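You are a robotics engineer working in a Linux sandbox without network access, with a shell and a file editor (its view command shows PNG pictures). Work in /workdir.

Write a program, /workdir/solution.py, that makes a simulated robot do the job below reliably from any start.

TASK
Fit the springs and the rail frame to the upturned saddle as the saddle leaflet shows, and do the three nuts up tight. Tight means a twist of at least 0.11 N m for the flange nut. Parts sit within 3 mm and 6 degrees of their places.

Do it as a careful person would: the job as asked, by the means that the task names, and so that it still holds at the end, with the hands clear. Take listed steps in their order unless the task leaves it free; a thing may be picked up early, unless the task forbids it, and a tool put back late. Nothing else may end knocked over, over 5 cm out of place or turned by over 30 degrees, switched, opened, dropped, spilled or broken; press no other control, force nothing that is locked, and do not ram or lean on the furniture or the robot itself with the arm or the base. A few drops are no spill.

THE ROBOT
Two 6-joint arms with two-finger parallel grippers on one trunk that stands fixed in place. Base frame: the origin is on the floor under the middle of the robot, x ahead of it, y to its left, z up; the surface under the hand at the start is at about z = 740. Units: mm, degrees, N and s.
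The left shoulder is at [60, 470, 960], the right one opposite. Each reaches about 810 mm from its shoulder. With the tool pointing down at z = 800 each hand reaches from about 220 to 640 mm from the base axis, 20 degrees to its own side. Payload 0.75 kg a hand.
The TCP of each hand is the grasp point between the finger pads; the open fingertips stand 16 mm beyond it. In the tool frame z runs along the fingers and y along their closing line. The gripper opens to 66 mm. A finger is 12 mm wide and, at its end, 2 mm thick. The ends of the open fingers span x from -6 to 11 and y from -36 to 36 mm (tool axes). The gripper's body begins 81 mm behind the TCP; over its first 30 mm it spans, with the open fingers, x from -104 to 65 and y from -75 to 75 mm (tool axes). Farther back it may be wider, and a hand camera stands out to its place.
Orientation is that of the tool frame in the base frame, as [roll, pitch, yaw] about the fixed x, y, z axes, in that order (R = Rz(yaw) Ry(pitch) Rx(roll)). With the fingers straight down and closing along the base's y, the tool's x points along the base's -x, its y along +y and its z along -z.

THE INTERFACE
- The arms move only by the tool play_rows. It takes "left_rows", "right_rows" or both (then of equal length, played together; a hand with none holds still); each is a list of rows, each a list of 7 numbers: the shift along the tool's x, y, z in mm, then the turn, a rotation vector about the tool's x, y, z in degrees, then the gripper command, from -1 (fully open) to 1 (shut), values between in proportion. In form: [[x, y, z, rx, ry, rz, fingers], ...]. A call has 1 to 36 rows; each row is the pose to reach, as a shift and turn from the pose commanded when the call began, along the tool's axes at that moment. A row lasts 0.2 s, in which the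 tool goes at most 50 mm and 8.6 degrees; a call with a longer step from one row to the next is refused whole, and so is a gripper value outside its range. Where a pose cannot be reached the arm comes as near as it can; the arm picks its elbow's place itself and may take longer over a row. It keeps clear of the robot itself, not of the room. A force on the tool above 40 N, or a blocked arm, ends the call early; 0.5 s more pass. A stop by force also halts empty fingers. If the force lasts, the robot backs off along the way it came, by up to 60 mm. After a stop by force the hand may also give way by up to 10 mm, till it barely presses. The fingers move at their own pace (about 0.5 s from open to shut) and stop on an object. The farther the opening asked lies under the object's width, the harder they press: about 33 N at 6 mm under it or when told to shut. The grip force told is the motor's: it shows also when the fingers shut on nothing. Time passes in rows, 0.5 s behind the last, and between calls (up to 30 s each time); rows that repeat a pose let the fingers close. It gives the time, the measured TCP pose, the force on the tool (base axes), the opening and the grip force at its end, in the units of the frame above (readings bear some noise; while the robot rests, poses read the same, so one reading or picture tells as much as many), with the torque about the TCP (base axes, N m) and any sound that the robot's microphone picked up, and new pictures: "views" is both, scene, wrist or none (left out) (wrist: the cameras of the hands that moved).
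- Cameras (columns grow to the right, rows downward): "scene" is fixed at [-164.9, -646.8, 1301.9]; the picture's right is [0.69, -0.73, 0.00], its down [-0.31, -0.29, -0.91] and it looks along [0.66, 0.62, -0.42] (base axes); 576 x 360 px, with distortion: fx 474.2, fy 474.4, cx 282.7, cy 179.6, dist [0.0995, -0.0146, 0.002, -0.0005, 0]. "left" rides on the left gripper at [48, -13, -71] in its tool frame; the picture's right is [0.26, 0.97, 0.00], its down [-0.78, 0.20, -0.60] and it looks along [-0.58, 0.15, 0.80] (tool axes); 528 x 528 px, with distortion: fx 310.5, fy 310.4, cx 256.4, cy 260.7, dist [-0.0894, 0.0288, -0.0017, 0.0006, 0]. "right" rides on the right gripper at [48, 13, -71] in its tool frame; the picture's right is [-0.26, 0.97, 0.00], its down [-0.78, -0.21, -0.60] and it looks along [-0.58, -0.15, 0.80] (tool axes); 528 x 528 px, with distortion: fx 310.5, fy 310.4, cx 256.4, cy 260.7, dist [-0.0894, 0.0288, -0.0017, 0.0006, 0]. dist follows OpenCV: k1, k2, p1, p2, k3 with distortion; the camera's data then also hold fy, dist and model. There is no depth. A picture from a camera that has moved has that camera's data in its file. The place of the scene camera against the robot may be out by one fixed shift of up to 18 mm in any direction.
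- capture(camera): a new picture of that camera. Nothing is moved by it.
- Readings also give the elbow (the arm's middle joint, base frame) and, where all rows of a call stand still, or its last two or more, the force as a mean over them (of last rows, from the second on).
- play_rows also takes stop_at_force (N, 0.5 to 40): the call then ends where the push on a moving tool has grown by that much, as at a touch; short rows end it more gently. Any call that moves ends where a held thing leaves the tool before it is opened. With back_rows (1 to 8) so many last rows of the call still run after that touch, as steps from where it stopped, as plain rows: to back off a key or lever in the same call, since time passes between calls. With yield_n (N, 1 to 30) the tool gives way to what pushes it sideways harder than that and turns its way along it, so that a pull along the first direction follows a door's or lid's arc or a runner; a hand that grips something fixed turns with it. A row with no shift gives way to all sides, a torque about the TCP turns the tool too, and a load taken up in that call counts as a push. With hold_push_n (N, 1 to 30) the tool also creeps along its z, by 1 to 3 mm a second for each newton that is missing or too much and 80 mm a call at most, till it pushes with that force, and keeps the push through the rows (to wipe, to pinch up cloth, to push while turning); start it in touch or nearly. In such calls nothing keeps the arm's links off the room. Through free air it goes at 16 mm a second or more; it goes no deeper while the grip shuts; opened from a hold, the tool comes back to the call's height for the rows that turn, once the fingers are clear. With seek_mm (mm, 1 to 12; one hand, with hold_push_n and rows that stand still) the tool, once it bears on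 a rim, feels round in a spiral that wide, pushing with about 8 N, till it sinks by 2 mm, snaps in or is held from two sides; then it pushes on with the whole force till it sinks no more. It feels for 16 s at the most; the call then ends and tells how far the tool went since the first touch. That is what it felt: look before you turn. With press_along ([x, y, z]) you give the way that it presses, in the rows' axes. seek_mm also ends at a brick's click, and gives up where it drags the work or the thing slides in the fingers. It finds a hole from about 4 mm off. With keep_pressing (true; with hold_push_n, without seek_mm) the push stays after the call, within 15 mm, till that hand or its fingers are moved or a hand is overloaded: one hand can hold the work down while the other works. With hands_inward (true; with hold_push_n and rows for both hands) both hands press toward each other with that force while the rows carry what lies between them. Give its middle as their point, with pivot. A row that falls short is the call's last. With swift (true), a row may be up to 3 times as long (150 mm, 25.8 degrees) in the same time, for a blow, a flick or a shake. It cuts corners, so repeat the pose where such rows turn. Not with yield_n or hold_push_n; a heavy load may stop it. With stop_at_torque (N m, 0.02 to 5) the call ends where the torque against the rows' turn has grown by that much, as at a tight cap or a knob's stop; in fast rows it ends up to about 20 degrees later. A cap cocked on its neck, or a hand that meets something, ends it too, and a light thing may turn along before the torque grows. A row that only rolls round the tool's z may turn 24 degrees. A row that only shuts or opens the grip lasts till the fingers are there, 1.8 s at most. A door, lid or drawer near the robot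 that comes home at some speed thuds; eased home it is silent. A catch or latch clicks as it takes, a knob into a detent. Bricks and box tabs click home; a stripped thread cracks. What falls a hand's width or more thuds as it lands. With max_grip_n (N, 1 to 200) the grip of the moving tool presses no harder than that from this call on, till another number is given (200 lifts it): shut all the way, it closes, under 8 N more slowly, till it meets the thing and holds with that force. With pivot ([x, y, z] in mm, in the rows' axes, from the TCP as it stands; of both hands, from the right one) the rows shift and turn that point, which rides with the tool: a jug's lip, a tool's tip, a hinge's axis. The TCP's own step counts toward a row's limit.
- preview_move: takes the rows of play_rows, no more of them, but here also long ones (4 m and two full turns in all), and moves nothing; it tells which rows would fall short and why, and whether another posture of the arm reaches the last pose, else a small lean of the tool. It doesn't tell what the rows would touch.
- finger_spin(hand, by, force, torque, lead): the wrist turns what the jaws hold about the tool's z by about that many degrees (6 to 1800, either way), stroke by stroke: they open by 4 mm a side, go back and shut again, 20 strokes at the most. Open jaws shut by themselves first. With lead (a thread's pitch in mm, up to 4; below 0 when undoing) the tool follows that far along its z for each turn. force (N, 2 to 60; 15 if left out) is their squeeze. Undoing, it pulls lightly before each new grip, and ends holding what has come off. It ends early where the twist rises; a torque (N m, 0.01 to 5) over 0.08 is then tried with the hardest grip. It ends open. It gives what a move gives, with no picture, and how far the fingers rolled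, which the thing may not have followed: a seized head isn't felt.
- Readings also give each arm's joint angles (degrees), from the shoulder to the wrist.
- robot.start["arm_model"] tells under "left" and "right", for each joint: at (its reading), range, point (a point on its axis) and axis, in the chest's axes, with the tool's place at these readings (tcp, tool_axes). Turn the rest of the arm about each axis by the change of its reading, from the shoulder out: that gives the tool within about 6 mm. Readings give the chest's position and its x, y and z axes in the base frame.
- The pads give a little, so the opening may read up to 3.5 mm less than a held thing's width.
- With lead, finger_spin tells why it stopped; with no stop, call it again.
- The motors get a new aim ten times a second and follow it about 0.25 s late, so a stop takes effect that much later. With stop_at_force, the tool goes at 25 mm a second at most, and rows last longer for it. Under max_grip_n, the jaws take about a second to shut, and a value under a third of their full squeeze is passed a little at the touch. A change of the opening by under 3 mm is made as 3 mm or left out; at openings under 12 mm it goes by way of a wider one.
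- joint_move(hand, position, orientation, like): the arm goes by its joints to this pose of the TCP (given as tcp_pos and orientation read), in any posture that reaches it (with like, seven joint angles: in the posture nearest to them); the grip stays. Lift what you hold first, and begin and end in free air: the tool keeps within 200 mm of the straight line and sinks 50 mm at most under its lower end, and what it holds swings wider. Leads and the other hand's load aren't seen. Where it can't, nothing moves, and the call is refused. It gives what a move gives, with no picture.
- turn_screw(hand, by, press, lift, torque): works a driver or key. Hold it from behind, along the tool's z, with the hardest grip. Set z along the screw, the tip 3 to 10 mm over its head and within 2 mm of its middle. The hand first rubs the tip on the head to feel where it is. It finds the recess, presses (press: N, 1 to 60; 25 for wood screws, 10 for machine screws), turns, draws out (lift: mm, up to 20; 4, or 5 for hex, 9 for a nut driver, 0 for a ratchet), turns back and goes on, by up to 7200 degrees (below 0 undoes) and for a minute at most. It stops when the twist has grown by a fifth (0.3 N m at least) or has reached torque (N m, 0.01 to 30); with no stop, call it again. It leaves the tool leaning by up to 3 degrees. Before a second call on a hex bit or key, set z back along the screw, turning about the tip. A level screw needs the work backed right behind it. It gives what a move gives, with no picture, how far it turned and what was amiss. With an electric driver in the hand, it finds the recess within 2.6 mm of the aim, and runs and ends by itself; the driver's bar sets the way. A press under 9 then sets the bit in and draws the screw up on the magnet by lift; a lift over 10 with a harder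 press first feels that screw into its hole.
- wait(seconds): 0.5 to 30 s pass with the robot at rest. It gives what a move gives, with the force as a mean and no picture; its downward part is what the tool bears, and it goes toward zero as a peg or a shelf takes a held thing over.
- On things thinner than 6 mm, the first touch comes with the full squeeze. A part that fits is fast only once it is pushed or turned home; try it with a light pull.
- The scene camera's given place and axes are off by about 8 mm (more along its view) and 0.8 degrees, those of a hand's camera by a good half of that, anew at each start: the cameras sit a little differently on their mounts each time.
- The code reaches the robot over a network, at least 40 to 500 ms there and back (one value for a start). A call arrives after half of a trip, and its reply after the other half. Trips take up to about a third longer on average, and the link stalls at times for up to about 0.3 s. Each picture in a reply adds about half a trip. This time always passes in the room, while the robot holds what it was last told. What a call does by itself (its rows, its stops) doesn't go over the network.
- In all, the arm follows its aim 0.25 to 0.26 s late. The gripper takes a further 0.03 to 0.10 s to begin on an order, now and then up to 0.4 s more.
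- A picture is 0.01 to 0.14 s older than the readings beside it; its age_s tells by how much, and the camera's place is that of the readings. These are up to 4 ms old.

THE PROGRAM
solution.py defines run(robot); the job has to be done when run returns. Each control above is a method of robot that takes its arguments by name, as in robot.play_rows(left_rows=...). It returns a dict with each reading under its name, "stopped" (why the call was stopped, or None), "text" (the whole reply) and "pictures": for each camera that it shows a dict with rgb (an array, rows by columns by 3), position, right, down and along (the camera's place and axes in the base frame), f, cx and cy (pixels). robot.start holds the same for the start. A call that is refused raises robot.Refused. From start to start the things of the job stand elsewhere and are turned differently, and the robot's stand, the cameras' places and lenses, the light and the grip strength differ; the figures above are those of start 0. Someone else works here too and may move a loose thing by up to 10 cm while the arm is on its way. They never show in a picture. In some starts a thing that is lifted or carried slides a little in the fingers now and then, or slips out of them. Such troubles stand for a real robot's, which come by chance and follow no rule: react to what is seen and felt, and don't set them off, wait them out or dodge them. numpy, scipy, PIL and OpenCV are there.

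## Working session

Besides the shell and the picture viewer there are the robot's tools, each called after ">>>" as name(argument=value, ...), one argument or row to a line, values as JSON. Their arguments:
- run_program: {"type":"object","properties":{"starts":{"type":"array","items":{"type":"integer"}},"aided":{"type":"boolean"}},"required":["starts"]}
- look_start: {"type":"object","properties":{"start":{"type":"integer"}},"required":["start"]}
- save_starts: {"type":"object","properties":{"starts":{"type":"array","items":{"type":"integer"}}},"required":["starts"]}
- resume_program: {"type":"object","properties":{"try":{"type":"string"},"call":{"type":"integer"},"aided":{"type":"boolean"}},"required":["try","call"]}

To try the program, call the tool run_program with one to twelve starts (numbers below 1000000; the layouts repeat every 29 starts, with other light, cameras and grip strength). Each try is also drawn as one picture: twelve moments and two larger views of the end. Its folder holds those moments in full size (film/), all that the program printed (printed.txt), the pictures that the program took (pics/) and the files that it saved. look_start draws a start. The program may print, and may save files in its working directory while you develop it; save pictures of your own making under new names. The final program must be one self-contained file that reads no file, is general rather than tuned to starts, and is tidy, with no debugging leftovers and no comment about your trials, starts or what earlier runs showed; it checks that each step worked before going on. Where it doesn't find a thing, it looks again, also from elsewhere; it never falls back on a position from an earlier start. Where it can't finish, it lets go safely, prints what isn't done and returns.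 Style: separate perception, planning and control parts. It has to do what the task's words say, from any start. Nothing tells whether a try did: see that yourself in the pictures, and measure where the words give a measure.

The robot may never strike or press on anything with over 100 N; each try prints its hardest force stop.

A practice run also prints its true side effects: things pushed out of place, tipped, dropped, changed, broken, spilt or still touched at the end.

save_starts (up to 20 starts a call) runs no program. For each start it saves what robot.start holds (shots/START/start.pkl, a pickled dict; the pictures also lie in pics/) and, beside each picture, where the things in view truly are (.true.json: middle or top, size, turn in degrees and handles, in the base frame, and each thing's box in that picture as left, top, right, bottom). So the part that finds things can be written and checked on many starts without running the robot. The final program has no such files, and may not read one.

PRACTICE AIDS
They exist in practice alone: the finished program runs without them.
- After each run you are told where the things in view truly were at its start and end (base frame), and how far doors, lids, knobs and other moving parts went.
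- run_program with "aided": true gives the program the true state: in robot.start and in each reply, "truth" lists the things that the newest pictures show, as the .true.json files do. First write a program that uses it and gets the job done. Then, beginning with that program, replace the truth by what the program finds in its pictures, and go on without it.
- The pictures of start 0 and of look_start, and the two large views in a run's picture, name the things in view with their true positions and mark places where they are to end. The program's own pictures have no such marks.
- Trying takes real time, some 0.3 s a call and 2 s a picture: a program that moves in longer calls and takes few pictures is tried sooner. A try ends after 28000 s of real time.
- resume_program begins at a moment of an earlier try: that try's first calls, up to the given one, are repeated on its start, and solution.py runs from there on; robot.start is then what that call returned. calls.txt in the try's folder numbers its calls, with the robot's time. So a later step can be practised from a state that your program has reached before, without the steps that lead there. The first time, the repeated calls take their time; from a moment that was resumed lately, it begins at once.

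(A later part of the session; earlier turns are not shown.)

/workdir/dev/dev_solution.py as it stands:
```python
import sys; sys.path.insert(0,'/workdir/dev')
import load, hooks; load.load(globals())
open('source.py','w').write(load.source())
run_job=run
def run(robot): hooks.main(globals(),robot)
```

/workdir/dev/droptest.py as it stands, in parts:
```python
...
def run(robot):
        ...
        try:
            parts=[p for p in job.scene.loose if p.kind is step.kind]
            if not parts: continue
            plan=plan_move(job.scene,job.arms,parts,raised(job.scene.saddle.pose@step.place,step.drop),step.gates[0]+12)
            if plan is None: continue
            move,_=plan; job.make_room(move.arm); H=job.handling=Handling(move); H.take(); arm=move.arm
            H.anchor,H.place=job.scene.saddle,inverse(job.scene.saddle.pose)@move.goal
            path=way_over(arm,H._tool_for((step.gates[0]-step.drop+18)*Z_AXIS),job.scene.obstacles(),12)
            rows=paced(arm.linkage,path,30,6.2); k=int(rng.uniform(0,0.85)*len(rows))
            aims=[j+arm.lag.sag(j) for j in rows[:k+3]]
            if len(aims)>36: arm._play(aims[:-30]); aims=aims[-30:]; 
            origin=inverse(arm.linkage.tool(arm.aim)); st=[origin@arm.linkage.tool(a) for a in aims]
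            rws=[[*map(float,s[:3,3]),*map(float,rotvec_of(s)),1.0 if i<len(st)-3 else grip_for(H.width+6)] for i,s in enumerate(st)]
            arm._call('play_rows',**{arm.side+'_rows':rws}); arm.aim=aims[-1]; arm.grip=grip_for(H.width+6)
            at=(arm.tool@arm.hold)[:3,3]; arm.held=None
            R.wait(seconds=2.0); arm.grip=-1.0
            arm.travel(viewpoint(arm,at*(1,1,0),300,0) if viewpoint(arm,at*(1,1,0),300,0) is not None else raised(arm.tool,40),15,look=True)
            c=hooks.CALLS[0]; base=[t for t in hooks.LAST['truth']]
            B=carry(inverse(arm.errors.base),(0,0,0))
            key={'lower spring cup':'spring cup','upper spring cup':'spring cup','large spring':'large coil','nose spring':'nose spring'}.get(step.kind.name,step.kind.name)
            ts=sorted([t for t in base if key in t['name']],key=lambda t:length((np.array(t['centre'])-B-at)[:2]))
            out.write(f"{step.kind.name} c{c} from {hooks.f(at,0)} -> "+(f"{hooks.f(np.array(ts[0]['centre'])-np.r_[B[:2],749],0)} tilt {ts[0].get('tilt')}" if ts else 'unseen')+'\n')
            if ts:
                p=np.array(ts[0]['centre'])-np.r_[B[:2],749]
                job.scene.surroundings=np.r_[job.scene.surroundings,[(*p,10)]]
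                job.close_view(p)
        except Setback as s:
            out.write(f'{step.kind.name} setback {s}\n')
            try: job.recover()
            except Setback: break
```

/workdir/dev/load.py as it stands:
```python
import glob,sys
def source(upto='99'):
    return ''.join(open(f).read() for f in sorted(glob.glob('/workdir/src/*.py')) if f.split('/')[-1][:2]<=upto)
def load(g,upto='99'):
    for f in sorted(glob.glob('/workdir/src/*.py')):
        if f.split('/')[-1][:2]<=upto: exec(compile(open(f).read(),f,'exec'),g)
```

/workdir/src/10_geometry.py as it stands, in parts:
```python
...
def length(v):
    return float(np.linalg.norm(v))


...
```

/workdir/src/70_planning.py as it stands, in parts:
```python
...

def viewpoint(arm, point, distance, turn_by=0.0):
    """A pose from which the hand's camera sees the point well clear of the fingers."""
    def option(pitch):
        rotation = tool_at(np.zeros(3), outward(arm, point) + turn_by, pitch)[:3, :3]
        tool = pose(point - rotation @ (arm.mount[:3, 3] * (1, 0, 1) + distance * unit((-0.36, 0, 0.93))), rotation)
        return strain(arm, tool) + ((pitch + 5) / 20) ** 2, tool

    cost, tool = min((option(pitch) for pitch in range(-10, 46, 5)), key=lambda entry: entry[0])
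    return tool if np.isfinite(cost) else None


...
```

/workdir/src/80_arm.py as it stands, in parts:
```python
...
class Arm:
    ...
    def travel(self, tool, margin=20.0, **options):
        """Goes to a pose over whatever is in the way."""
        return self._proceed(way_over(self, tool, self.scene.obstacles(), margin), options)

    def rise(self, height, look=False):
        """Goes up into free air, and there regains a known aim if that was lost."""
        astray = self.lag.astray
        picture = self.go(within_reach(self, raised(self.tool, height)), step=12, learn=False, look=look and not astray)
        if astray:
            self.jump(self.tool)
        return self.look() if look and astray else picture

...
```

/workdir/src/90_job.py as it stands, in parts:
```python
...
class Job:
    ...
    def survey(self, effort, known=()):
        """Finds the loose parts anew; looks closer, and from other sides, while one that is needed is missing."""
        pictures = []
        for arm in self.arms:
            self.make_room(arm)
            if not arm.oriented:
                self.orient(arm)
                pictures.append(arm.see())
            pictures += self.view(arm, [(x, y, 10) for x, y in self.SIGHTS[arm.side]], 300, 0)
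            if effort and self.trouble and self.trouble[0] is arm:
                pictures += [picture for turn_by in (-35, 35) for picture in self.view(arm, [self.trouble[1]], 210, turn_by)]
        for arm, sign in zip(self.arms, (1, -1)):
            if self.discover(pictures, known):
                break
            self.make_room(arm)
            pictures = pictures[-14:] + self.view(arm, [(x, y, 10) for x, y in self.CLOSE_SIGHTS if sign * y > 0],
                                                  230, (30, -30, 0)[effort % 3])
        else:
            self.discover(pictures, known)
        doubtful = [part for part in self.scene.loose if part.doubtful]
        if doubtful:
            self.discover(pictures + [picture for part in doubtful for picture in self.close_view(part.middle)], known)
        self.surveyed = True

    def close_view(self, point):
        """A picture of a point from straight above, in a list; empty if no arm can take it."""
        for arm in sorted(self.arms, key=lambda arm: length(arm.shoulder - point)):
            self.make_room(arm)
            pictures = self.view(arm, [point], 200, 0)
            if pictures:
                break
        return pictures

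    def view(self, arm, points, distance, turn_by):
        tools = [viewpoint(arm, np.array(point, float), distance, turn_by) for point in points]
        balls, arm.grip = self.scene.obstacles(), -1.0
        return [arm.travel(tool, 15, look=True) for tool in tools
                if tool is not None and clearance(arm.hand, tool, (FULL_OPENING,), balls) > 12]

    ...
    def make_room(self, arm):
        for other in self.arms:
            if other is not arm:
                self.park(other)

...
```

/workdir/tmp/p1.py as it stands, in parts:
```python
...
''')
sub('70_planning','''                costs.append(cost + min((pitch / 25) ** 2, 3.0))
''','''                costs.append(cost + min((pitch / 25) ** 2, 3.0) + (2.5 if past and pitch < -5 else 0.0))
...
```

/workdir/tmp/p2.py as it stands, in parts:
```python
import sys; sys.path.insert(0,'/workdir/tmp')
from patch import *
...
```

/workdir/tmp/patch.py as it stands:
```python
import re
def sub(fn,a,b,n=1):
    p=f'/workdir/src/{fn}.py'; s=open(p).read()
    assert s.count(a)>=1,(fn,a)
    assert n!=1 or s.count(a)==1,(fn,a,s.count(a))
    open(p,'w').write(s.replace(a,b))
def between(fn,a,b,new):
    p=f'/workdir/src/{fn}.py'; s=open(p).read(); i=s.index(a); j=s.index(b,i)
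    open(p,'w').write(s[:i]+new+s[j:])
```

>>> run_program(
  starts=[87,88,89,91,93,95,96,98,99,100,102,106],
  aided=true,
)

```text
start 87: the program ran to its end; ended at 378 s after 135 calls; force stops 0; side effects: none; picture: runs/024_start87/film.png
truly, at the start (base frame, mm): spring cup middle [385.0, 200.0, 761.0], turned -90.0 degrees; spring cup middle [385.0, 340.0, 757.0], turned -90.0 degrees; large coil spring middle [301.0, 238.0, 770.0], turned 24.0 degrees; spring cup middle [460.0, 200.0, 761.0], turned -90.0 degrees; spring cup middle [460.0, 340.0, 757.0], turned -90.0 degrees; large coil spring middle [596.0, 147.0, 779.0], turned -131.0 degrees; small nose spring middle [609.0, -37.0, 769.0], turned -138.0 degrees; rail frame middle [400.0, -256.0, 764.0], turned 131.0 degrees; cross brace middle [550.0, 295.0, 760.0], turned -90.0 degrees; flange nut middle [555.0, -167.0, 762.0], turned -90.0 degrees; flange nut middle [555.0, -229.0, 762.0], turned -90.0 degrees; flange nut middle [555.0, -291.0, 762.0], turned -90.0 degrees; saddle top middle [455.0, 15.0, 805.0], turned -90.0 degrees; saddle board middle [480.0, 10.0, 764.0], turned -90.0 degrees
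truly, at the end (base frame, mm): spring cup middle [398.0, 193.0, 761.0], turned -86.0 degrees; spring cup middle [401.0, 114.0, 777.0], turned -120.0 degrees; large coil spring middle [300.0, 240.0, 770.0], turned 24.0 degrees; spring cup middle [446.0, 183.0, 760.0], turned -95.0 degrees; spring cup middle [491.0, 165.0, 753.0], turned -52.0 degrees; large coil spring middle [592.0, 151.0, 779.0], turned -131.0 degrees; small nose spring middle [523.0, -59.0, 760.0], turned -81.0 degrees; rail frame middle [429.0, -62.0, 780.0], turned -123.0 degrees; cross brace middle [551.0, 295.0, 760.0], turned -90.0 degrees; flange nut middle [586.0, -128.0, 754.0], turned -108.0 degrees; flange nut middle [536.0, -204.0, 754.0], turned -87.0 degrees; flange nut middle [523.0, -230.0, 754.0], turned -75.0 degrees; saddle top middle [456.0, 14.0, 805.0], turned -90.0 degrees; saddle board middle [480.0, 10.0, 764.0], turned -90.0 degrees; folded orange t-shirt middle [775.0, 292.0, 771.0], turned -89.0 degrees; cage nut middle [590.0, -515.0, 761.0], turned -90.0 degrees

start 88: the program ran to its end; ended at 417 s after 139 calls; force stops 0; side effects: sd spring on the floor; picture: runs/024_start88/film.png
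truly, at the start (base frame, mm): spring cup middle [385.0, 100.0, 761.0], turned -90.0 degrees; spring cup middle [385.0, 240.0, 757.0], turned -90.0 degrees; large coil spring middle [307.0, -73.0, 770.0], turned -26.0 degrees; spring cup middle [460.0, 100.0, 761.0], turned -90.0 degrees; spring cup middle [460.0, 240.0, 757.0], turned -90.0 degrees; large coil spring middle [499.0, 168.0, 779.0], turned 99.0 degrees; small nose spring middle [308.0, 179.0, 760.0], turned 61.0 degrees; rail frame middle [365.0, -362.0, 763.0], turned -75.0 degrees; cross brace middle [550.0, 195.0, 760.0], turned -90.0 degrees; flange nut middle [555.0, -267.0, 762.0], turned -90.0 degrees; flange nut middle [555.0, -329.0, 762.0], turned -90.0 degrees; flange nut middle [555.0, -391.0, 762.0], turned -90.0 degrees; saddle top middle [455.0, -85.0, 805.0], turned -90.0 degrees; saddle board middle [480.0, -90.0, 764.0], turned -90.0 degrees
truly, at the end (base frame, mm): spring cup middle [385.0, 62.0, 767.0], turned -92.0 degrees; spring cup middle [385.0, 240.0, 757.0], turned -90.0 degrees; large coil spring middle [343.0, 94.0, 19.0], turned 48.0 degrees; spring cup middle [505.0, 83.0, 758.0], turned 76.0 degrees; spring cup middle [423.0, 63.0, 754.0], turned -80.0 degrees; large coil spring middle [503.0, 139.0, 768.0], turned 16.0 degrees; small nose spring middle [291.0, 107.0, 751.0], turned -37.0 degrees; rail frame middle [360.0, -366.0, 763.0], turned -74.0 degrees; cross brace middle [484.0, 69.0, 756.0], turned -4.0 degrees; flange nut middle [512.0, -196.0, 754.0], turned -86.0 degrees; flange nut middle [555.0, -329.0, 762.0], turned -91.0 degrees; flange nut middle [548.0, -375.0, 754.0], turned -91.0 degrees; saddle top middle [455.0, -86.0, 805.0], turned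 -90.0 degrees; saddle board middle [480.0, -90.0, 764.0], turned -90.0 degrees; cage nut middle [590.0, -615.0, 761.0], turned -90.0 degrees

start 89: the program ran to its end; ended at 356 s after 129 calls; force stops 0; side effects: sd spring is still touched; picture: runs/024_start89/film.png
truly, at the start (base frame, mm): spring cup middle [385.0, 100.0, 761.0], turned -90.0 degrees; spring cup middle [385.0, 240.0, 757.0], turned -90.0 degrees; large coil spring middle [310.0, 68.0, 770.0], turned -90.0 degrees; spring cup middle [460.0, 100.0, 761.0], turned -90.0 degrees; spring cup middle [460.0, 240.0, 757.0], turned -90.0 degrees; large coil spring middle [460.0, 170.0, 779.0], turned -90.0 degrees; small nose spring middle [348.0, 297.0, 760.0], turned 52.0 degrees; rail frame middle [393.0, -383.0, 764.0], turned -86.0 degrees; cross brace middle [550.0, 195.0, 760.0], turned -90.0 degrees; flange nut middle [555.0, -267.0, 762.0], turned -90.0 degrees; flange nut middle [555.0, -329.0, 762.0], turned -90.0 degrees; flange nut middle [555.0, -391.0, 762.0], turned -90.0 degrees; saddle top middle [455.0, -85.0, 805.0], turned -90.0 degrees; saddle board middle [480.0, -90.0, 764.0], turned -90.0 degrees
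truly, at the end (base frame, mm): spring cup middle [369.0, 123.0, 758.0], turned -90.0 degrees; spring cup middle [393.0, 77.0, 757.0], turned -127.0 degrees; spring cup middle [460.0, 100.0, 761.0], turned -90.0 degrees; spring cup middle [460.0, 240.0, 757.0], turned -90.0 degrees; large coil spring middle [411.0, 140.0, 768.0], turned -129.0 degrees; small nose spring middle [348.0, 161.0, 769.0], turned 40.0 degrees; rail frame middle [428.0, -203.0, 776.0], turned -87.0 degrees; cross brace middle [470.0, 30.0, 780.0], turned -27.0 degrees; flange nut middle [529.0, -90.0, 754.0], turned -84.0 degrees; flange nut middle [555.0, -329.0, 762.0], turned -90.0 degrees; flange nut middle [461.0, -201.0, 782.0], turned -86.0 degrees; saddle top middle [456.0, -86.0, 805.0], turned -90.0 degrees; saddle board middle [480.0, -90.0, 764.0], turned -90.0 degrees; orange t-shirt middle [787.0, -35.0, 766.0], its own corners (two of the hem, then the upper outer ends) [[764.0, 20.0, 746.0], [811.0, -5.0, 742.0], [753.0, -44.0, 741.0], [933.0, -33.0, 747.0]], the middle of its top edge [825.0, -74.0, 742.0], 20% lying open; folded orange t-shirt middle [775.0, 192.0, 771.0], turned -89.0 degrees; folded orange t-shirt middle [780.0, 198.0, 750.0], turned -91.0 degrees

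start 91: the program ran to its end; ended at 365 s after 127 calls; force stops 0; side effects: none; picture: runs/024_start91/film.png
truly, at the start (base frame, mm): spring cup middle [385.0, 100.0, 761.0], turned -90.0 degrees; spring cup middle [385.0, 240.0, 757.0], turned -90.0 degrees; large coil spring middle [305.0, 63.0, 770.0], turned -152.0 degrees; spring cup middle [460.0, 100.0, 761.0], turned -90.0 degrees; spring cup middle [460.0, 240.0, 757.0], turned -90.0 degrees; large coil spring middle [460.0, 170.0, 779.0], turned -90.0 degrees; rail frame middle [399.0, -333.0, 764.0], turned -174.0 degrees; cross brace middle [550.0, 195.0, 760.0], turned -90.0 degrees; flange nut middle [555.0, -267.0, 762.0], turned -90.0 degrees; flange nut middle [555.0, -329.0, 762.0], turned -90.0 degrees; flange nut middle [555.0, -391.0, 762.0], turned -90.0 degrees; saddle top middle [455.0, -85.0, 805.0], turned -90.0 degrees; saddle board middle [480.0, -90.0, 764.0], turned -90.0 degrees; saddle leaflet middle [750.0, -365.0, 873.0], turned -90.0 degrees
truly, at the end (base frame, mm): spring cup middle [385.0, 100.0, 763.0], turned -88.0 degrees; spring cup middle [390.0, 201.0, 753.0], turned -103.0 degrees; large coil spring middle [300.0, -9.0, 759.0], turned 173.0 degrees; spring cup middle [455.0, 118.0, 761.0], turned -92.0 degrees; spring cup middle [494.0, 65.0, 753.0], turned -52.0 degrees; large coil spring middle [370.0, 70.0, 774.0], turned -78.0 degrees; small nose spring middle [619.0, -161.0, 769.0], turned -157.0 degrees; rail frame middle [447.0, -218.0, 780.0], turned -120.0 degrees; cross brace middle [484.0, 64.0, 767.0], turned -20.0 degrees; flange nut middle [526.0, -264.0, 754.0], turned -137.0 degrees; flange nut middle [541.0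, -283.0, 754.0], turned 15.0 degrees; flange nut middle [450.0, -308.0, 754.0], turned -88.0 degrees; saddle top middle [455.0, -86.0, 805.0], turned -90.0 degrees; saddle board middle [480.0, -90.0, 764.0], turned -90.0 degrees; folded orange t-shirt middle [775.0, 192.0, 771.0], turned -89.0 degrees; orange t-shirt middle [787.0, -35.0, 766.0], its own corners (two of the hem, then the upper outer ends) [[764.0, 20.0, 746.0], [811.0, -5.0, 742.0], [753.0, -44.0, 741.0], [933.0, -33.0, 747.0]], the middle of its top edge [825.0, -74.0, 742.0], 20% lying open

start 93: the program ran to its end; ended at 526 s after 160 calls; force stops 0; side effects: sd spring on the floor; picture: runs/024_start93/film.png
truly, at the start (base frame, mm): spring cup middle [385.0, 100.0, 761.0], turned -90.0 degrees; spring cup middle [385.0, 240.0, 757.0], turned -90.0 degrees; large coil spring middle [304.0, -56.0, 770.0], turned -98.0 degrees; spring cup middle [460.0, 100.0, 761.0], turned -90.0 degrees; spring cup middle [460.0, 240.0, 757.0], turned -90.0 degrees; large coil spring middle [300.0, 142.0, 770.0], turned -4.0 degrees; small nose spring middle [327.0, 301.0, 760.0], turned -116.0 degrees; rail frame middle [396.0, -323.0, 762.0], turned 16.0 degrees; cross brace middle [550.0, 195.0, 760.0], turned -90.0 degrees; flange nut middle [555.0, -267.0, 762.0], turned -90.0 degrees; flange nut middle [555.0, -329.0, 762.0], turned -90.0 degrees; flange nut middle [555.0, -391.0, 762.0], turned -90.0 degrees; saddle top middle [455.0, -85.0, 805.0], turned -90.0 degrees; saddle board middle [480.0, -90.0, 764.0], turned -90.0 degrees
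truly, at the end (base frame, mm): spring cup middle [438.0, 66.0, 753.0], turned -107.0 degrees; spring cup middle [487.0, 69.0, 753.0], turned 148.0 degrees; spring cup middle [418.0, 36.0, 783.0], turned -98.0 degrees; spring cup middle [449.0, 214.0, 753.0], turned -90.0 degrees; large coil spring middle [287.0, 104.0, 759.0], turned -29.0 degrees; rail frame middle [412.0, -228.0, 763.0], turned -44.0 degrees; cross brace middle [506.0, 107.0, 751.0], turned -55.0 degrees; flange nut middle [456.0, -117.0, 774.0], turned -42.0 degrees; flange nut middle [520.0, -270.0, 754.0], turned -166.0 degrees; flange nut middle [546.0, -309.0, 754.0], turned -13.0 degrees; saddle top middle [455.0, -86.0, 805.0], turned -90.0 degrees; saddle board middle [480.0, -91.0, 764.0], turned -90.0 degrees; orange t-shirt middle [787.0, -35.0, 766.0], its own corners (two of the hem, then the upper outer ends) [[764.0, 20.0, 746.0], [811.0, -5.0, 742.0], [753.0, -44.0, 741.0], [933.0, -33.0, 747.0]], the middle of its top edge [825.0, -74.0, 742.0], 20% lying open; folded orange t-shirt middle [775.0, 192.0, 771.0], turned -89.0 degrees; folded orange t-shirt middle [780.0, 198.0, 750.0], turned -91.0 degrees

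start 95: the program ran to its end; ended at 350 s after 125 calls; force stops 0; side effects: none; picture: runs/024_start95/film.png
truly, at the start (base frame, mm): spring cup middle [385.0, 200.0, 761.0], turned -90.0 degrees; spring cup middle [385.0, 340.0, 757.0], turned -90.0 degrees; large coil spring middle [468.0, 401.0, 770.0], turned -83.0 degrees; spring cup middle [460.0, 200.0, 761.0], turned -90.0 degrees; spring cup middle [460.0, 340.0, 757.0], turned -90.0 degrees; large coil spring middle [605.0, 304.0, 779.0], turned 117.0 degrees; small nose spring middle [611.0, 71.0, 769.0], turned -168.0 degrees; rail frame middle [361.0, -265.0, 763.0], turned 84.0 degrees; cross brace middle [550.0, 295.0, 760.0], turned -90.0 degrees; flange nut middle [555.0, -167.0, 762.0], turned -90.0 degrees; flange nut middle [555.0, -229.0, 762.0], turned -90.0 degrees; flange nut middle [555.0, -291.0, 762.0], turned -90.0 degrees; saddle top middle [455.0, 15.0, 805.0], turned -90.0 degrees; saddle board middle [480.0, 10.0, 764.0], turned -90.0 degrees
truly, at the end (base frame, mm): spring cup middle [389.0, 198.0, 766.0], turned -90.0 degrees; spring cup middle [385.0, 339.0, 757.0], turned -91.0 degrees; large coil spring middle [525.0, 312.0, 771.0], turned -122.0 degrees; spring cup middle [470.0, 331.0, 759.0], turned -92.0 degrees; large coil spring middle [506.0, 207.0, 783.0], turned 103.0 degrees; small nose spring middle [584.0, 95.0, 760.0], turned -150.0 degrees; rail frame middle [361.0, -20.0, 778.0], turned -94.0 degrees; cross brace middle [511.0, 233.0, 751.0], turned -111.0 degrees; flange nut middle [464.0, -29.0, 774.0], turned -106.0 degrees; flange nut middle [541.0, -266.0, 754.0], turned -89.0 degrees; saddle leaflet middle [750.0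, -265.0, 873.0], turned -90.0 degrees; cage nut middle [590.0, -515.0, 761.0], turned -90.0 degrees; dust shield middle [655.0, -515.0, 759.0], turned -90.0 degrees; saddle board middle [480.0, 10.0, 764.0], turned -90.0 degrees; dust shield middle [720.0, -515.0, 759.0], turned -90.0 degrees; saddle top middle [455.0, 15.0, 805.0], turned -90.0 degrees

start 96: the program ran to its end; ended at 363 s after 126 calls; force stops 0; side effects: sd spring is still touched; picture: runs/024_start96/film.png
truly, at the start (base frame, mm): spring cup middle [385.0, 100.0, 761.0], turned -90.0 degrees; spring cup middle [385.0, 240.0, 757.0], turned -90.0 degrees; large coil spring middle [304.0, -136.0, 770.0], turned 164.0 degrees; spring cup middle [460.0, 100.0, 761.0], turned -90.0 degrees; spring cup middle [460.0, 240.0, 757.0], turned -90.0 degrees; large coil spring middle [309.0, 207.0, 770.0], turned 24.0 degrees; small nose spring middle [308.0, 37.0, 760.0], turned 124.0 degrees; rail frame middle [440.0, -341.0, 782.0], turned -90.0 degrees; cross brace middle [550.0, 195.0, 760.0], turned -90.0 degrees; flange nut middle [555.0, -267.0, 762.0], turned -90.0 degrees; flange nut middle [555.0, -329.0, 762.0], turned -90.0 degrees; flange nut middle [555.0, -391.0, 762.0], turned -90.0 degrees; saddle top middle [455.0, -85.0, 805.0], turned -90.0 degrees; saddle board middle [480.0, -90.0, 764.0], turned -90.0 degrees; folded orange t-shirt middle [775.0, 192.0, 771.0], turned -89.0 degrees
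truly, at the end (base frame, mm): spring cup middle [385.0, 100.0, 761.0], turned -91.0 degrees; spring cup middle [385.0, 239.0, 757.0], turned -89.0 degrees; large coil spring middle [304.0, -132.0, 770.0], turned 164.0 degrees; spring cup middle [464.0, 100.0, 765.0], turned -91.0 degrees; spring cup middle [501.0, 101.0, 754.0], turned -131.0 degrees; large coil spring middle [-37.0, 180.0, 65.0], turned -122.0 degrees; small nose spring middle [426.0, -135.0, 799.0], turned 101.0 degrees; rail frame middle [436.0, -227.0, 776.0], turned -93.0 degrees; cross brace middle [544.0, 187.0, 760.0], turned -83.0 degrees; flange nut middle [525.0, -286.0, 754.0], turned -51.0 degrees; flange nut middle [538.0, -180.0, 754.0], turned -57.0 degrees; flange nut middle [555.0, -390.0, 762.0], turned -90.0 degrees; saddle top middle [455.0, -85.0, 805.0], turned -90.0 degrees; saddle board middle [480.0, -90.0, 764.0], turned -90.0 degrees

start 98: the program ran to its end; ended at 316 s after 114 calls; force stops 0; side effects: none; picture: runs/024_start98/film.png
truly, at the start (base frame, mm): spring cup middle [385.0, 200.0, 761.0], turned -90.0 degrees; spring cup middle [385.0, 340.0, 757.0], turned -90.0 degrees; large coil spring middle [600.0, 357.0, 779.0], turned 5.0 degrees; spring cup middle [460.0, 200.0, 761.0], turned -90.0 degrees; spring cup middle [460.0, 340.0, 757.0], turned -90.0 degrees; large coil spring middle [460.0, 270.0, 779.0], turned -90.0 degrees; small nose spring middle [600.0, 156.0, 769.0], turned 172.0 degrees; rail frame middle [440.0, -241.0, 782.0], turned -90.0 degrees; cross brace middle [550.0, 295.0, 760.0], turned -90.0 degrees; flange nut middle [555.0, -167.0, 762.0], turned -90.0 degrees; flange nut middle [555.0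, -229.0, 762.0], turned -90.0 degrees; flange nut middle [555.0, -291.0, 762.0], turned -90.0 degrees; saddle top middle [455.0, 15.0, 805.0], turned -90.0 degrees; saddle board middle [480.0, 10.0, 764.0], turned -90.0 degrees
truly, at the end (base frame, mm): spring cup middle [355.0, 194.0, 754.0], turned 108.0 degrees; spring cup middle [426.0, 265.0, 753.0], turned -76.0 degrees; large coil spring middle [600.0, 357.0, 779.0], turned 5.0 degrees; spring cup middle [448.0, 287.0, 758.0], turned -83.0 degrees; large coil spring middle [371.0, 256.0, 779.0], turned -94.0 degrees; small nose spring middle [537.0, -8.0, 760.0], turned -132.0 degrees; rail frame middle [440.0, -241.0, 784.0], turned -89.0 degrees; cross brace middle [537.0, 284.0, 760.0], turned -81.0 degrees; flange nut middle [540.0, -149.0, 757.0], turned 179.0 degrees; flange nut middle [418.0, -124.0, 757.0], turned -44.0 degrees; flange nut middle [530.0, -286.0, 754.0], turned -78.0 degrees; saddle board middle [481.0, 10.0, 764.0], turned -90.0 degrees; saddle leaflet middle [750.0, -265.0, 873.0], turned -90.0 degrees; saddle top middle [456.0, 15.0, 805.0], turned -90.0 degrees; dust shield middle [655.0, -515.0, 759.0], turned -90.0 degrees

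start 99: the program ran to its end; ended at 344 s after 132 calls; force stops 0; side effects: none; picture: runs/024_start99/film.png
truly, at the start (base frame, mm): spring cup middle [335.0, 150.0, 761.0], turned -90.0 degrees; spring cup middle [335.0, 290.0, 757.0], turned -90.0 degrees; large coil spring middle [258.0, 125.0, 770.0], turned 134.0 degrees; spring cup middle [410.0, 150.0, 761.0], turned -90.0 degrees; spring cup middle [410.0, 290.0, 757.0], turned -90.0 degrees; large coil spring middle [566.0, 22.0, 779.0], turned -142.0 degrees; small nose spring middle [563.0, 247.0, 769.0], turned 158.0 degrees; rail frame middle [344.0, -305.0, 764.0], turned -78.0 degrees; cross brace middle [500.0, 245.0, 760.0], turned -90.0 degrees; flange nut middle [505.0, -217.0, 762.0], turned -90.0 degrees; flange nut middle [505.0, -279.0, 762.0], turned -90.0 degrees; flange nut middle [505.0, -341.0, 762.0], turned -90.0 degrees; saddle top middle [405.0, -35.0, 805.0], turned -90.0 degrees; saddle board middle [430.0, -40.0, 764.0], turned -90.0 degrees
truly, at the end (base frame, mm): spring cup middle [333.0, 128.0, 758.0], turned 126.0 degrees; spring cup middle [390.0, 133.0, 757.0], turned -51.0 degrees; large coil spring middle [240.0, 75.0, 759.0], turned 22.0 degrees; spring cup middle [438.0, 61.0, 776.0], turned -81.0 degrees; spring cup middle [368.0, 105.0, 761.0], turned 105.0 degrees; large coil spring middle [564.0, 24.0, 779.0], turned -142.0 degrees; small nose spring middle [540.0, 129.0, 760.0], turned -159.0 degrees; rail frame middle [342.0, -305.0, 763.0], turned -76.0 degrees; cross brace middle [438.0, 124.0, 751.0], turned -11.0 degrees; flange nut middle [505.0, -217.0, 762.0], turned -89.0 degrees; flange nut middle [475.0,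 -269.0, 754.0], turned -130.0 degrees; flange nut middle [488.0, -296.0, 754.0], turned -87.0 degrees; saddle leaflet middle [700.0, -315.0, 873.0], turned -90.0 degrees; saddle board middle [430.0, -40.0, 764.0], turned -90.0 degrees; saddle top middle [405.0, -36.0, 805.0], turned -90.0 degrees; orange t-shirt middle [737.0, 15.0, 766.0], its own corners (two of the hem, then the upper outer ends) [[714.0, 70.0, 746.0], [761.0, 45.0, 742.0], [703.0, 6.0, 741.0], [883.0, 17.0, 747.0]], the middle of its top edge [775.0, -24.0, 742.0], 20% lying open

start 100: the program ran to its end; ended at 393 s after 124 calls; force stops 0; side effects: sd spring on the floor; sd spring on the floor; picture: runs/024_start100/film.png
truly, at the start (base frame, mm): spring cup middle [385.0, 100.0, 761.0], turned -90.0 degrees; spring cup middle [385.0, 240.0, 757.0], turned -90.0 degrees; large coil spring middle [302.0, 151.0, 770.0], turned -178.0 degrees; spring cup middle [460.0, 100.0, 761.0], turned -90.0 degrees; spring cup middle [460.0, 240.0, 757.0], turned -90.0 degrees; large coil spring middle [305.0, 278.0, 770.0], turned -43.0 degrees; small nose spring middle [612.0, -69.0, 769.0], turned -145.0 degrees; rail frame middle [405.0, -420.0, 761.0], turned 78.0 degrees; cross brace middle [550.0, 195.0, 760.0], turned -90.0 degrees; flange nut middle [555.0, -267.0, 762.0], turned -90.0 degrees; flange nut middle [555.0, -329.0, 762.0], turned -90.0 degrees; flange nut middle [555.0, -391.0, 762.0], turned -90.0 degrees; saddle top middle [455.0, -85.0, 805.0], turned -90.0 degrees; saddle board middle [480.0, -90.0, 764.0], turned -90.0 degrees
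truly, at the end (base frame, mm): spring cup middle [425.0, 61.0, 753.0], turned -99.0 degrees; spring cup middle [395.0, 79.0, 757.0], turned -141.0 degrees; spring cup middle [424.0, 10.0, 776.0], turned -82.0 degrees; small nose spring middle [612.0, -69.0, 769.0], turned -145.0 degrees; rail frame middle [430.0, -159.0, 780.0], turned -122.0 degrees; cross brace middle [520.0, 135.0, 751.0], turned -68.0 degrees; flange nut middle [555.0, -267.0, 762.0], turned -91.0 degrees; flange nut middle [545.0, -309.0, 754.0], turned -87.0 degrees; flange nut middle [547.0, -373.0, 754.0], turned -91.0 degrees; saddle top middle [456.0, -86.0, 805.0], turned -90.0 degrees; saddle board middle [480.0, -90.0, 764.0], turned -90.0 degrees; orange t-shirt middle [787.0, -34.0, 766.0], its own corners (two of the hem, then the upper outer ends) [[764.0, 21.0, 746.0], [811.0, -5.0, 742.0], [753.0, -44.0, 741.0], [933.0, -33.0, 747.0]], the middle of its top edge [825.0, -74.0, 742.0], 20% lying open; folded orange t-shirt middle [775.0, 192.0, 771.0], turned -89.0 degrees; folded orange t-shirt middle [780.0, 199.0, 750.0], turned -91.0 degrees; cage nut middle [590.0, -615.0, 761.0], turned -90.0 degrees

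start 102: the program ran to its end; ended at 375 s after 125 calls; force stops 0; side effects: none; picture: runs/024_start102/film.png
truly, at the start (base frame, mm): spring cup middle [385.0, 200.0, 761.0], turned -90.0 degrees; spring cup middle [385.0, 340.0, 757.0], turned -90.0 degrees; large coil spring middle [305.0, 354.0, 770.0], turned -154.0 degrees; spring cup middle [460.0, 200.0, 761.0], turned -90.0 degrees; spring cup middle [460.0, 340.0, 757.0], turned -90.0 degrees; large coil spring middle [396.0, 407.0, 770.0], turned 119.0 degrees; small nose spring middle [593.0, 99.0, 769.0], turned -2.0 degrees; rail frame middle [440.0, -241.0, 782.0], turned -90.0 degrees; cross brace middle [550.0, 295.0, 760.0], turned -90.0 degrees; flange nut middle [555.0, -167.0, 762.0], turned -90.0 degrees; flange nut middle [555.0, -229.0, 762.0], turned -90.0 degrees; flange nut middle [555.0, -291.0, 762.0], turned -90.0 degrees; saddle top middle [455.0, 15.0, 805.0], turned -90.0 degrees; saddle board middle [480.0, 10.0, 764.0], turned -90.0 degrees
truly, at the end (base frame, mm): spring cup middle [388.0, 201.0, 761.0], turned -90.0 degrees; spring cup middle [387.0, 312.0, 753.0], turned -92.0 degrees; large coil spring middle [289.0, 193.0, 759.0], turned -87.0 degrees; spring cup middle [484.0, 211.0, 760.0], turned -42.0 degrees; spring cup middle [503.0, 172.0, 753.0], turned -64.0 degrees; large coil spring middle [508.0, 233.0, 768.0], turned -154.0 degrees; small nose spring middle [587.0, 189.0, 769.0], turned -5.0 degrees; rail frame middle [440.0, -180.0, 766.0], turned -92.0 degrees; cross brace middle [481.0, 154.0, 767.0], turned -13.0 degrees; flange nut middle [485.0, -111.0, 754.0], turned -78.0 degrees; flange nut middle [416.0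, -113.0, 754.0], turned -68.0 degrees; flange nut middle [523.0, -282.0, 754.0], turned -84.0 degrees; saddle leaflet middle [750.0, -265.0, 873.0], turned -90.0 degrees; cage nut middle [590.0, -515.0, 761.0], turned -90.0 degrees; dust shield middle [655.0, -515.0, 759.0], turned -90.0 degrees; dust shield middle [720.0, -515.0, 759.0], turned -90.0 degrees

start 106: the program ran to its end; ended at 350 s after 132 calls; force stops 0; side effects: sd spring on the floor; picture: runs/024_start106/film.png
truly, at the start (base frame, mm): spring cup middle [335.0, 150.0, 761.0], turned -90.0 degrees; spring cup middle [335.0, 290.0, 757.0], turned -90.0 degrees; large coil spring middle [410.0, 218.0, 779.0], turned -21.0 degrees; spring cup middle [410.0, 150.0, 761.0], turned -90.0 degrees; spring cup middle [410.0, 290.0, 757.0], turned -90.0 degrees; large coil spring middle [259.0, 185.0, 770.0], turned -44.0 degrees; small nose spring middle [463.0, 133.0, 769.0], turned -20.0 degrees; rail frame middle [377.0, -313.0, 764.0], turned 104.0 degrees; cross brace middle [500.0, 245.0, 760.0], turned -90.0 degrees; flange nut middle [505.0, -217.0, 762.0], turned -90.0 degrees; flange nut middle [505.0, -279.0, 762.0], turned -90.0 degrees; flange nut middle [505.0, -341.0, 762.0], turned -90.0 degrees; saddle top middle [405.0, -35.0, 805.0], turned -90.0 degrees; saddle board middle [430.0, -40.0, 764.0], turned -90.0 degrees; folded orange t-shirt middle [725.0, 242.0, 771.0], turned -89.0 degrees; folded orange t-shirt middle [730.0, 248.0, 750.0], turned -91.0 degrees
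truly, at the end (base frame, mm): spring cup middle [336.0, 150.0, 761.0], turned -90.0 degrees; spring cup middle [337.0, 202.0, 753.0], turned -93.0 degrees; large coil spring middle [363.0, 245.0, 768.0], turned -89.0 degrees; spring cup middle [429.0, 60.0, 776.0], turned -78.0 degrees; spring cup middle [448.0, 109.0, 760.0], turned -136.0 degrees; large coil spring middle [149.0, 861.0, 30.0], turned -143.0 degrees; small nose spring middle [467.0, 56.0, 785.0], turned 97.0 degrees; rail frame middle [385.0, -260.0, 784.0], turned 139.0 degrees; cross brace middle [472.0, 190.0, 751.0], turned -64.0 degrees; flange nut middle [499.0, -202.0, 754.0], turned -95.0 degrees; flange nut middle [490.0, -221.0, 757.0], turned 30.0 degrees; flange nut middle [472.0, -347.0, 754.0], turned -72.0 degrees; saddle top middle [405.0, -36.0, 805.0], turned -90.0 degrees; saddle board middle [430.0, -40.0, 764.0], turned -90.0 degrees; cage nut middle [540.0, -565.0, 761.0], turned -90.0 degrees; folded orange t-shirt middle [725.0, 242.0, 771.0], turned -89.0 degrees
```

```bash
cd /workdir && cp dev/dev_solution.py solution.py; for d in runs/024_*; do sed "s|^|${d##*start} |" $d/drops.txt; done | sort -k2,3 -s | sed -E 's/ (spring|flange|cross|rail) / /; s/from //; s/tilt /t/' | awk '{printf "%-75s%s", $0, (NR%2?"":"\n")}'
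```

```text
100 brace c94 [23 181 92] -> [39 223 2] t0                                 102 brace c25 [-19 91 129] -> [13 146 23] t45                              
106 brace c122 [25 188 85] -> [36 225 2] t0                                87 brace c44 [63 269 61] -> [79 286 11] t0                                 
88 brace c98 [-17 98 136] -> [6 158 7] t175                                89 brace c128 [-21 88 136] -> [-23 113 31] t9                              
91 brace c126 [-13 109 139] -> [1 148 18] t16                              93 brace c77 [10 155 101] -> [30 198 2] t0                                 
95 brace c42 [16 174 80] -> [42 229 2] t0                                  96 brace c72 [40 225 77] -> [56 271 11] t0                                 
98 brace c84 [41 229 63] -> [67 282 11] t0                                 99 brace c59 [-13 105 130] -> [-3 160 2] t0                                
100 nut c83 [22 -131 62] -> [70 -175 13] t0                                100 nut c104 [20 -185 64] -> [70 -175 13] t0                               
100 nut c113 [68 -149 60] -> [69 -174 13] t0                               102 nut c35 [-103 -40 73] -> [-58 -129 5] t180                             
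102 nut c45 [-25 -90 93] -> [-58 -127 5] t180                              102 nut c124 [31 -216 59] -> [49 -296 5] t180                              
106 nut c73 [47 -239 62] -> [77 -237 13] t0                                106 nut c103 [53 -53 88] -> [69 -159 5] t0                                 
106 nut c112 [22 -130 67] -> [69 -159 5] t0                                87 nut c54 [-16 -106 88] -> [51 -163 5] t0                                 
87 nut c63 [14 -158 71] -> [50 -164 5] t0                                  87 nut c124 [13 -148 64] -> [54 -215 5] t0                                 
88 nut c46 [66 -204 61] -> [75 -180 13] t0                                 88 nut c77 [-20 -33 80] -> [32 -109 5] t0                                  
88 nut c87 [21 -186 64] -> [75 -242 13] t0                                 89 nut c61 [50 -204 62] -> [70 -234 13] t0                                 
89 nut c70 [36 70 132] -> [44 4 5] t0                                      89 nut c118 [-41 -22 109] -> [-25 -107 33] t41                             
91 nut c23 [58 -99 82] -> [75 -174 13] t0                                  91 nut c96 [-23 -102 88] -> [-29 -215 5] t0                                
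91 nut c105 [24 -98 61] -> [46 -171 5] t180                                93 nut c58 [-22 -101 87] -> [25 -173 5] t180                               
93 nut c67 [53 -97 91] -> [58 -170 13] t0                                  93 nut c138 [-63 43 122] -> [-42 -18 25] t0                                
95 nut c90 [-61 40 121] -> [-19 -35 25] t0                                 95 nut c111 [-106 -65 45] -> [-89 -92 5] t0                                
95 nut c124 [22 -185 74] -> [58 -273 5] t0                                 96 nut c53 [46 -10 111] -> [61 -94 5] t0                                   
96 nut c91 [66 -267 62] -> [78 -305 13] t0                                 96 nut c113 [9 -117 73] -> [61 -94 5] t0                                   
98 nut c22 [-114 -58 67] -> [-70 -130 8] t102                              98 nut c44 [-6 -54 64] -> [-69 -129 8] t102                                
98 nut c74 [30 -214 58] -> [53 -154 8] t101                                99 nut c80 [68 -150 61] -> [86 -179 13] t0                                 
99 nut c110 [13 -150 67] -> [85 -180 13] t0                                99 nut c131 [21 -168 66] -> [85 -179 13] t0                                
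100 large c33 [-142 268 70] -> [-179 239 21] t0                            100 large c64 [-126 197 57] -> [36 -25 -730] t90                           
102 large c58 [30 88 134] -> [40 229 19] t90                               102 large c102 [-116 176 92] -> [-175 188 10] t90                          
106 large c22 [-107 179 67] -> [-26 253 30] t0                             106 large c44 [-72 120 116] -> [-83 285 19] t90                            
87 large c82 [-129 192 67] -> [-171 232 21] t0                             87 large c92 [75 126 75] -> [121 144 30] t0                                
88 large c108 [-87 81 134] -> [-137 181 -730] t90                          88 large c126 [29 145 100] -> [25 228 19] t90                              
89 large c32 [-74 120 77] -> [-25 265 30] t0                               89 large c80 [-64 142 102] -> [-80 223 19] t90                             
91 large c53 [-73 120 117] -> [-94 177 36] t90                             91 large c76 [-103 125 70] -> [-89 186 36] t90                             
93 large c96 [-140 200 55] -> [-211 201 10] t90                            93 large c108 [-94 77 130] -> [-104 81 -730] t90                           
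95 large c71 [11 232 81] -> [57 308 22] t87                                95 large c100 [-32 132 97] -> [38 203 34] t0                               
96 large c32 [-134 -19 56] -> [-184 -48 21] t0                             96 large c124 [-136 215 69] -> [-185 -48 21] t0                            
98 large setback the large spring is not where it was                      98 large setback the large spring is not where it was                      
99 large c50 [-86 81 135] -> [-200 111 10] t90                             99 large c70 [120 69 54] -> [123 60 30] t0                                 
100 lower cup c44 [-5 110 105] -> [-61 154 4] t0                           100 lower cup c73 [-84 81 136] -> [-57 98 27] t0                           
102 lower cup setback the lower spring cup is not where it was             102 lower cup c82 [-92 143 96] -> [-77 196 12] t0                          
106 lower cup c53 [35 82 136] -> [5 95 27] t0                              106 lower cup c93 [-90 127 119] -> [-101 185 12] t0                        
87 lower cup c73 [-65 119 114] -> [-72 108 28] t178                        87 lower cup c134 [-63 163 75] -> [-72 187 12] t24                         
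88 lower cup c58 [-86 87 131] -> [-94 151 18] t44                          88 lower cup c67 [32 89 131] -> [13 177 4] t180                            
89 lower cup c42 [-89 128 125] -> [-32 182 12] t0                          89 lower cup setback the lower spring cup is not held rightly              
91 lower cup setback the lower spring cup is not where it was              91 lower cup c117 [-48 142 80] -> [10 149 4] t180                          
93 lower cup c127 [4 102 109] -> [-62 165 4] t0                            93 lower cup c159 [-84 81 135] -> [-59 127 34] t0                          
95 lower cup c31 [-85 82 134] -> [-47 187 4] t180                          95 lower cup c51 [-70 167 75] -> [-80 194 17] t9                           
96 lower cup c63 [-88 126 120] -> [-104 184 12] t0                         96 lower cup setback the lower spring cup is not where it was              
98 lower cup c32 [-86 91 133] -> [-114 192 5] t176                         98 lower cup c55 [11 130 112] -> [10 166 4] t0                             
99 lower cup c23 [35 82 137] -> [-1 96 27] t0                              99 lower cup c32 [-82 81 133] -> [-1 96 27] t0                             
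102 nose setback the nose spring is not where it was                       106 nose c84 [-3 22 105] -> [30 91 36] t95                                 
87 nose c34 [9 -79 77] -> [42 -69 11] t90                                  88 nose c137 [-128 153 61] -> [-190 194 2] t90                             
89 nose c51 [-131 164 73] -> [-145 244 20] t0                              91 nose c87 [93 -79 57] -> [140 -69 20] t0                                 
93 nose c117 [-134 161 77] -> [-137 240 20] t0                             95 nose c60 [45 -19 55] -> [115 91 11] t90                                 
96 nose c22 [-25 -89 93] -> [-52 -48 50] t0                                98 nose c93 [-14 -69 100] -> [67 -10 11] t90                               
99 nose c120 [30 51 120] -> [99 165 11] t90                                100 frame c23 [-28 -28 126] -> [-56 -66 31] t2                             
102 frame c92 [-32 -98 107] -> [-33 -195 17] t9                            106 frame c32 [-36 -193 88] -> [-43 -218 35] t22                           
87 frame c102 [-29 -30 128] -> [-53 -73 31] t0                             88 frame c24 [-103 -219 90] -> [-120 -279 14] t12                          
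89 frame c99 [-31 -23 130] -> [-58 -109 27] t22                            91 frame c43 [-37 -66 111] -> [-33 -125 31] t3                             
93 frame c87 [-48 -76 105] -> [-86 -131 14] t11                            95 frame c21 [-40 -43 122] -> [-122 -26 29] t170                           
96 frame c104 [-30 -43 122] -> [-41 -141 27] t22                           98 frame setback the right arm was stopped on its way                      
99 frame c89 [-84 -229 87] -> [-77 -267 14] t11                            100 upper cup c54 [-6 281 74] -> [-22 327 8] t180                          
100 upper cup c123 [-85 116 127] -> [-57 98 27] t0                         102 upper cup c69 [32 88 133] -> [37 167 4] t180                           
102 upper cup c113 [-91 210 81] -> [-76 196 12] t0                         106 upper cup c62 [33 89 134] -> [4 95 27] t0                              
106 upper cup c131 [-89 156 105] -> [-100 185 12] t0                       87 upper cup c23 [-86 89 132] -> [-72 109 28] t178                         
87 upper cup c112 [34 88 134] -> [21 158 4] t0                             88 upper cup c34 [-85 81 136] -> [-57 152 4] t180                          
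88 upper cup c117 [-70 280 71] -> [-93 329 8] t180                         89 upper cup c22 [-8 273 76] -> [-33 322 8] t180                           
89 upper cup c89 [-87 102 128] -> [-101 159 8] t161                        91 upper cup c33 [-89 239 72] -> [-94 285 4] t180                          
91 upper cup c66 [31 86 134] -> [10 149 4] t180                            93 upper cup c47 [-48 224 80] -> [-18 192 12] t0                           
93 upper cup c148 [31 85 134] -> [7 163 10] t18                            95 upper cup c80 [-92 266 69] -> [-83 335 8] t180                          
95 upper cup setback the upper spring cup is not where it was              96 upper cup c43 [24 129 118] -> [9 185 8] t163                            
96 upper cup c81 [-94 303 68] -> [-104 323 8] t180                         98 upper cup c64 [-16 175 96] -> [10 166 4] t0                             
98 upper cup c102 [-54 197 87] -> [-115 192 5] t176                        99 upper cup c41 [32 87 134] -> [-2 96 27] t0                              
99 upper cup c100 [-84 82 135] -> [-73 141 12] t22                         
```

```bash
cd /workdir && cat > tmp/p3.py <<'EOF'
import sys; sys.path.insert(0,'/workdir/tmp')
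from patch import *
sub('70_planning','def viewpoint(arm, point, distance, turn_by=0.0):','def viewpoint(arm, point, distance, turn_by=0.0, lean=-5.0):')
sub('70_planning','((pitch + 5) / 20) ** 2, tool','((pitch - lean) / 20) ** 2, tool')
sub('90_job','''    def view(self, arm, points, distance, turn_by):
        tools = [viewpoint(arm, np.array(point, float), distance, turn_by) for point in points]
''','''    def view(self, arm, points, distance, turn_by=0.0, lean=-5.0):
        tools = [viewpoint(arm, np.array(point, float), distance, turn_by, lean) for point in points]
''')
between('90_job','    def close_view(self','    def view(self','''    def close_views(self, point):
        """Pictures of a point from above and from two sides."""
        for arm in sorted(self.arms, key=lambda arm: length(arm.shoulder - point)):
            self.make_room(arm)
            pictures = [picture for turn_by, lean in ((-55, 15), (0, -5), (55, 15))
                        for picture in self.view(arm, [point], 190, turn_by, lean)]
            if pictures:
                break
        return pictures

''')
sub('90_job','self.close_view(part.middle)','self.close_views(part.middle)')
s=open('/workdir/dev/droptest.py').read()
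s=s.replace("rng.uniform(0,0.85)","rng.uniform(0.15,0.9)")
i=s.index("            arm.travel(viewpoint"); j=s.index("        except Setback as s:")
s=s[:i]+"            arm.rise(15)\n"+s[j:]
s+='''
    job.scene.loose=[]; T={}; out.write(f'SURVEY c{hooks.CALLS[0]}\\n')
    def note():
        for t in hooks.LAST['truth']: T[t['name'],tuple(np.round(np.array(t['centre'])/6))]=t
    for arm in job.arms:
        job.make_room(arm)
        for x,y in job.SIGHTS[arm.side]: job.view(arm,[(x,y,10)],300); note()
    B=[np.array(t['centre']) for t in T.values() if t['name']=='saddle board'][0]; B[2]=749
    todo=[t for t in T.values() if any(k in t['name'] for k in ('spring','flange nut','brace','frame')) and t['centre'][2]>700]
    for t in sorted(todo,key=lambda t:t['centre'][1]):
        p=np.array(t['centre'])-B; c=hooks.CALLS[0]
        try: job.close_views(p)
        except Setback as s: out.write(f'setback {s}\\n')
        out.write(f"PART {t['name']}|{c}|{hooks.CALLS[0]}|{p.tolist()}|{t.get('tilt')}|{t['yaw']}\\n")
'''
open('/workdir/dev/droptest.py','w').write(s)
EOF
python3 tmp/p3.py; cp dev/droptest.py solution.py; python3 -c "exec(open('solution.py').read())"
```

```text
(no output)
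```

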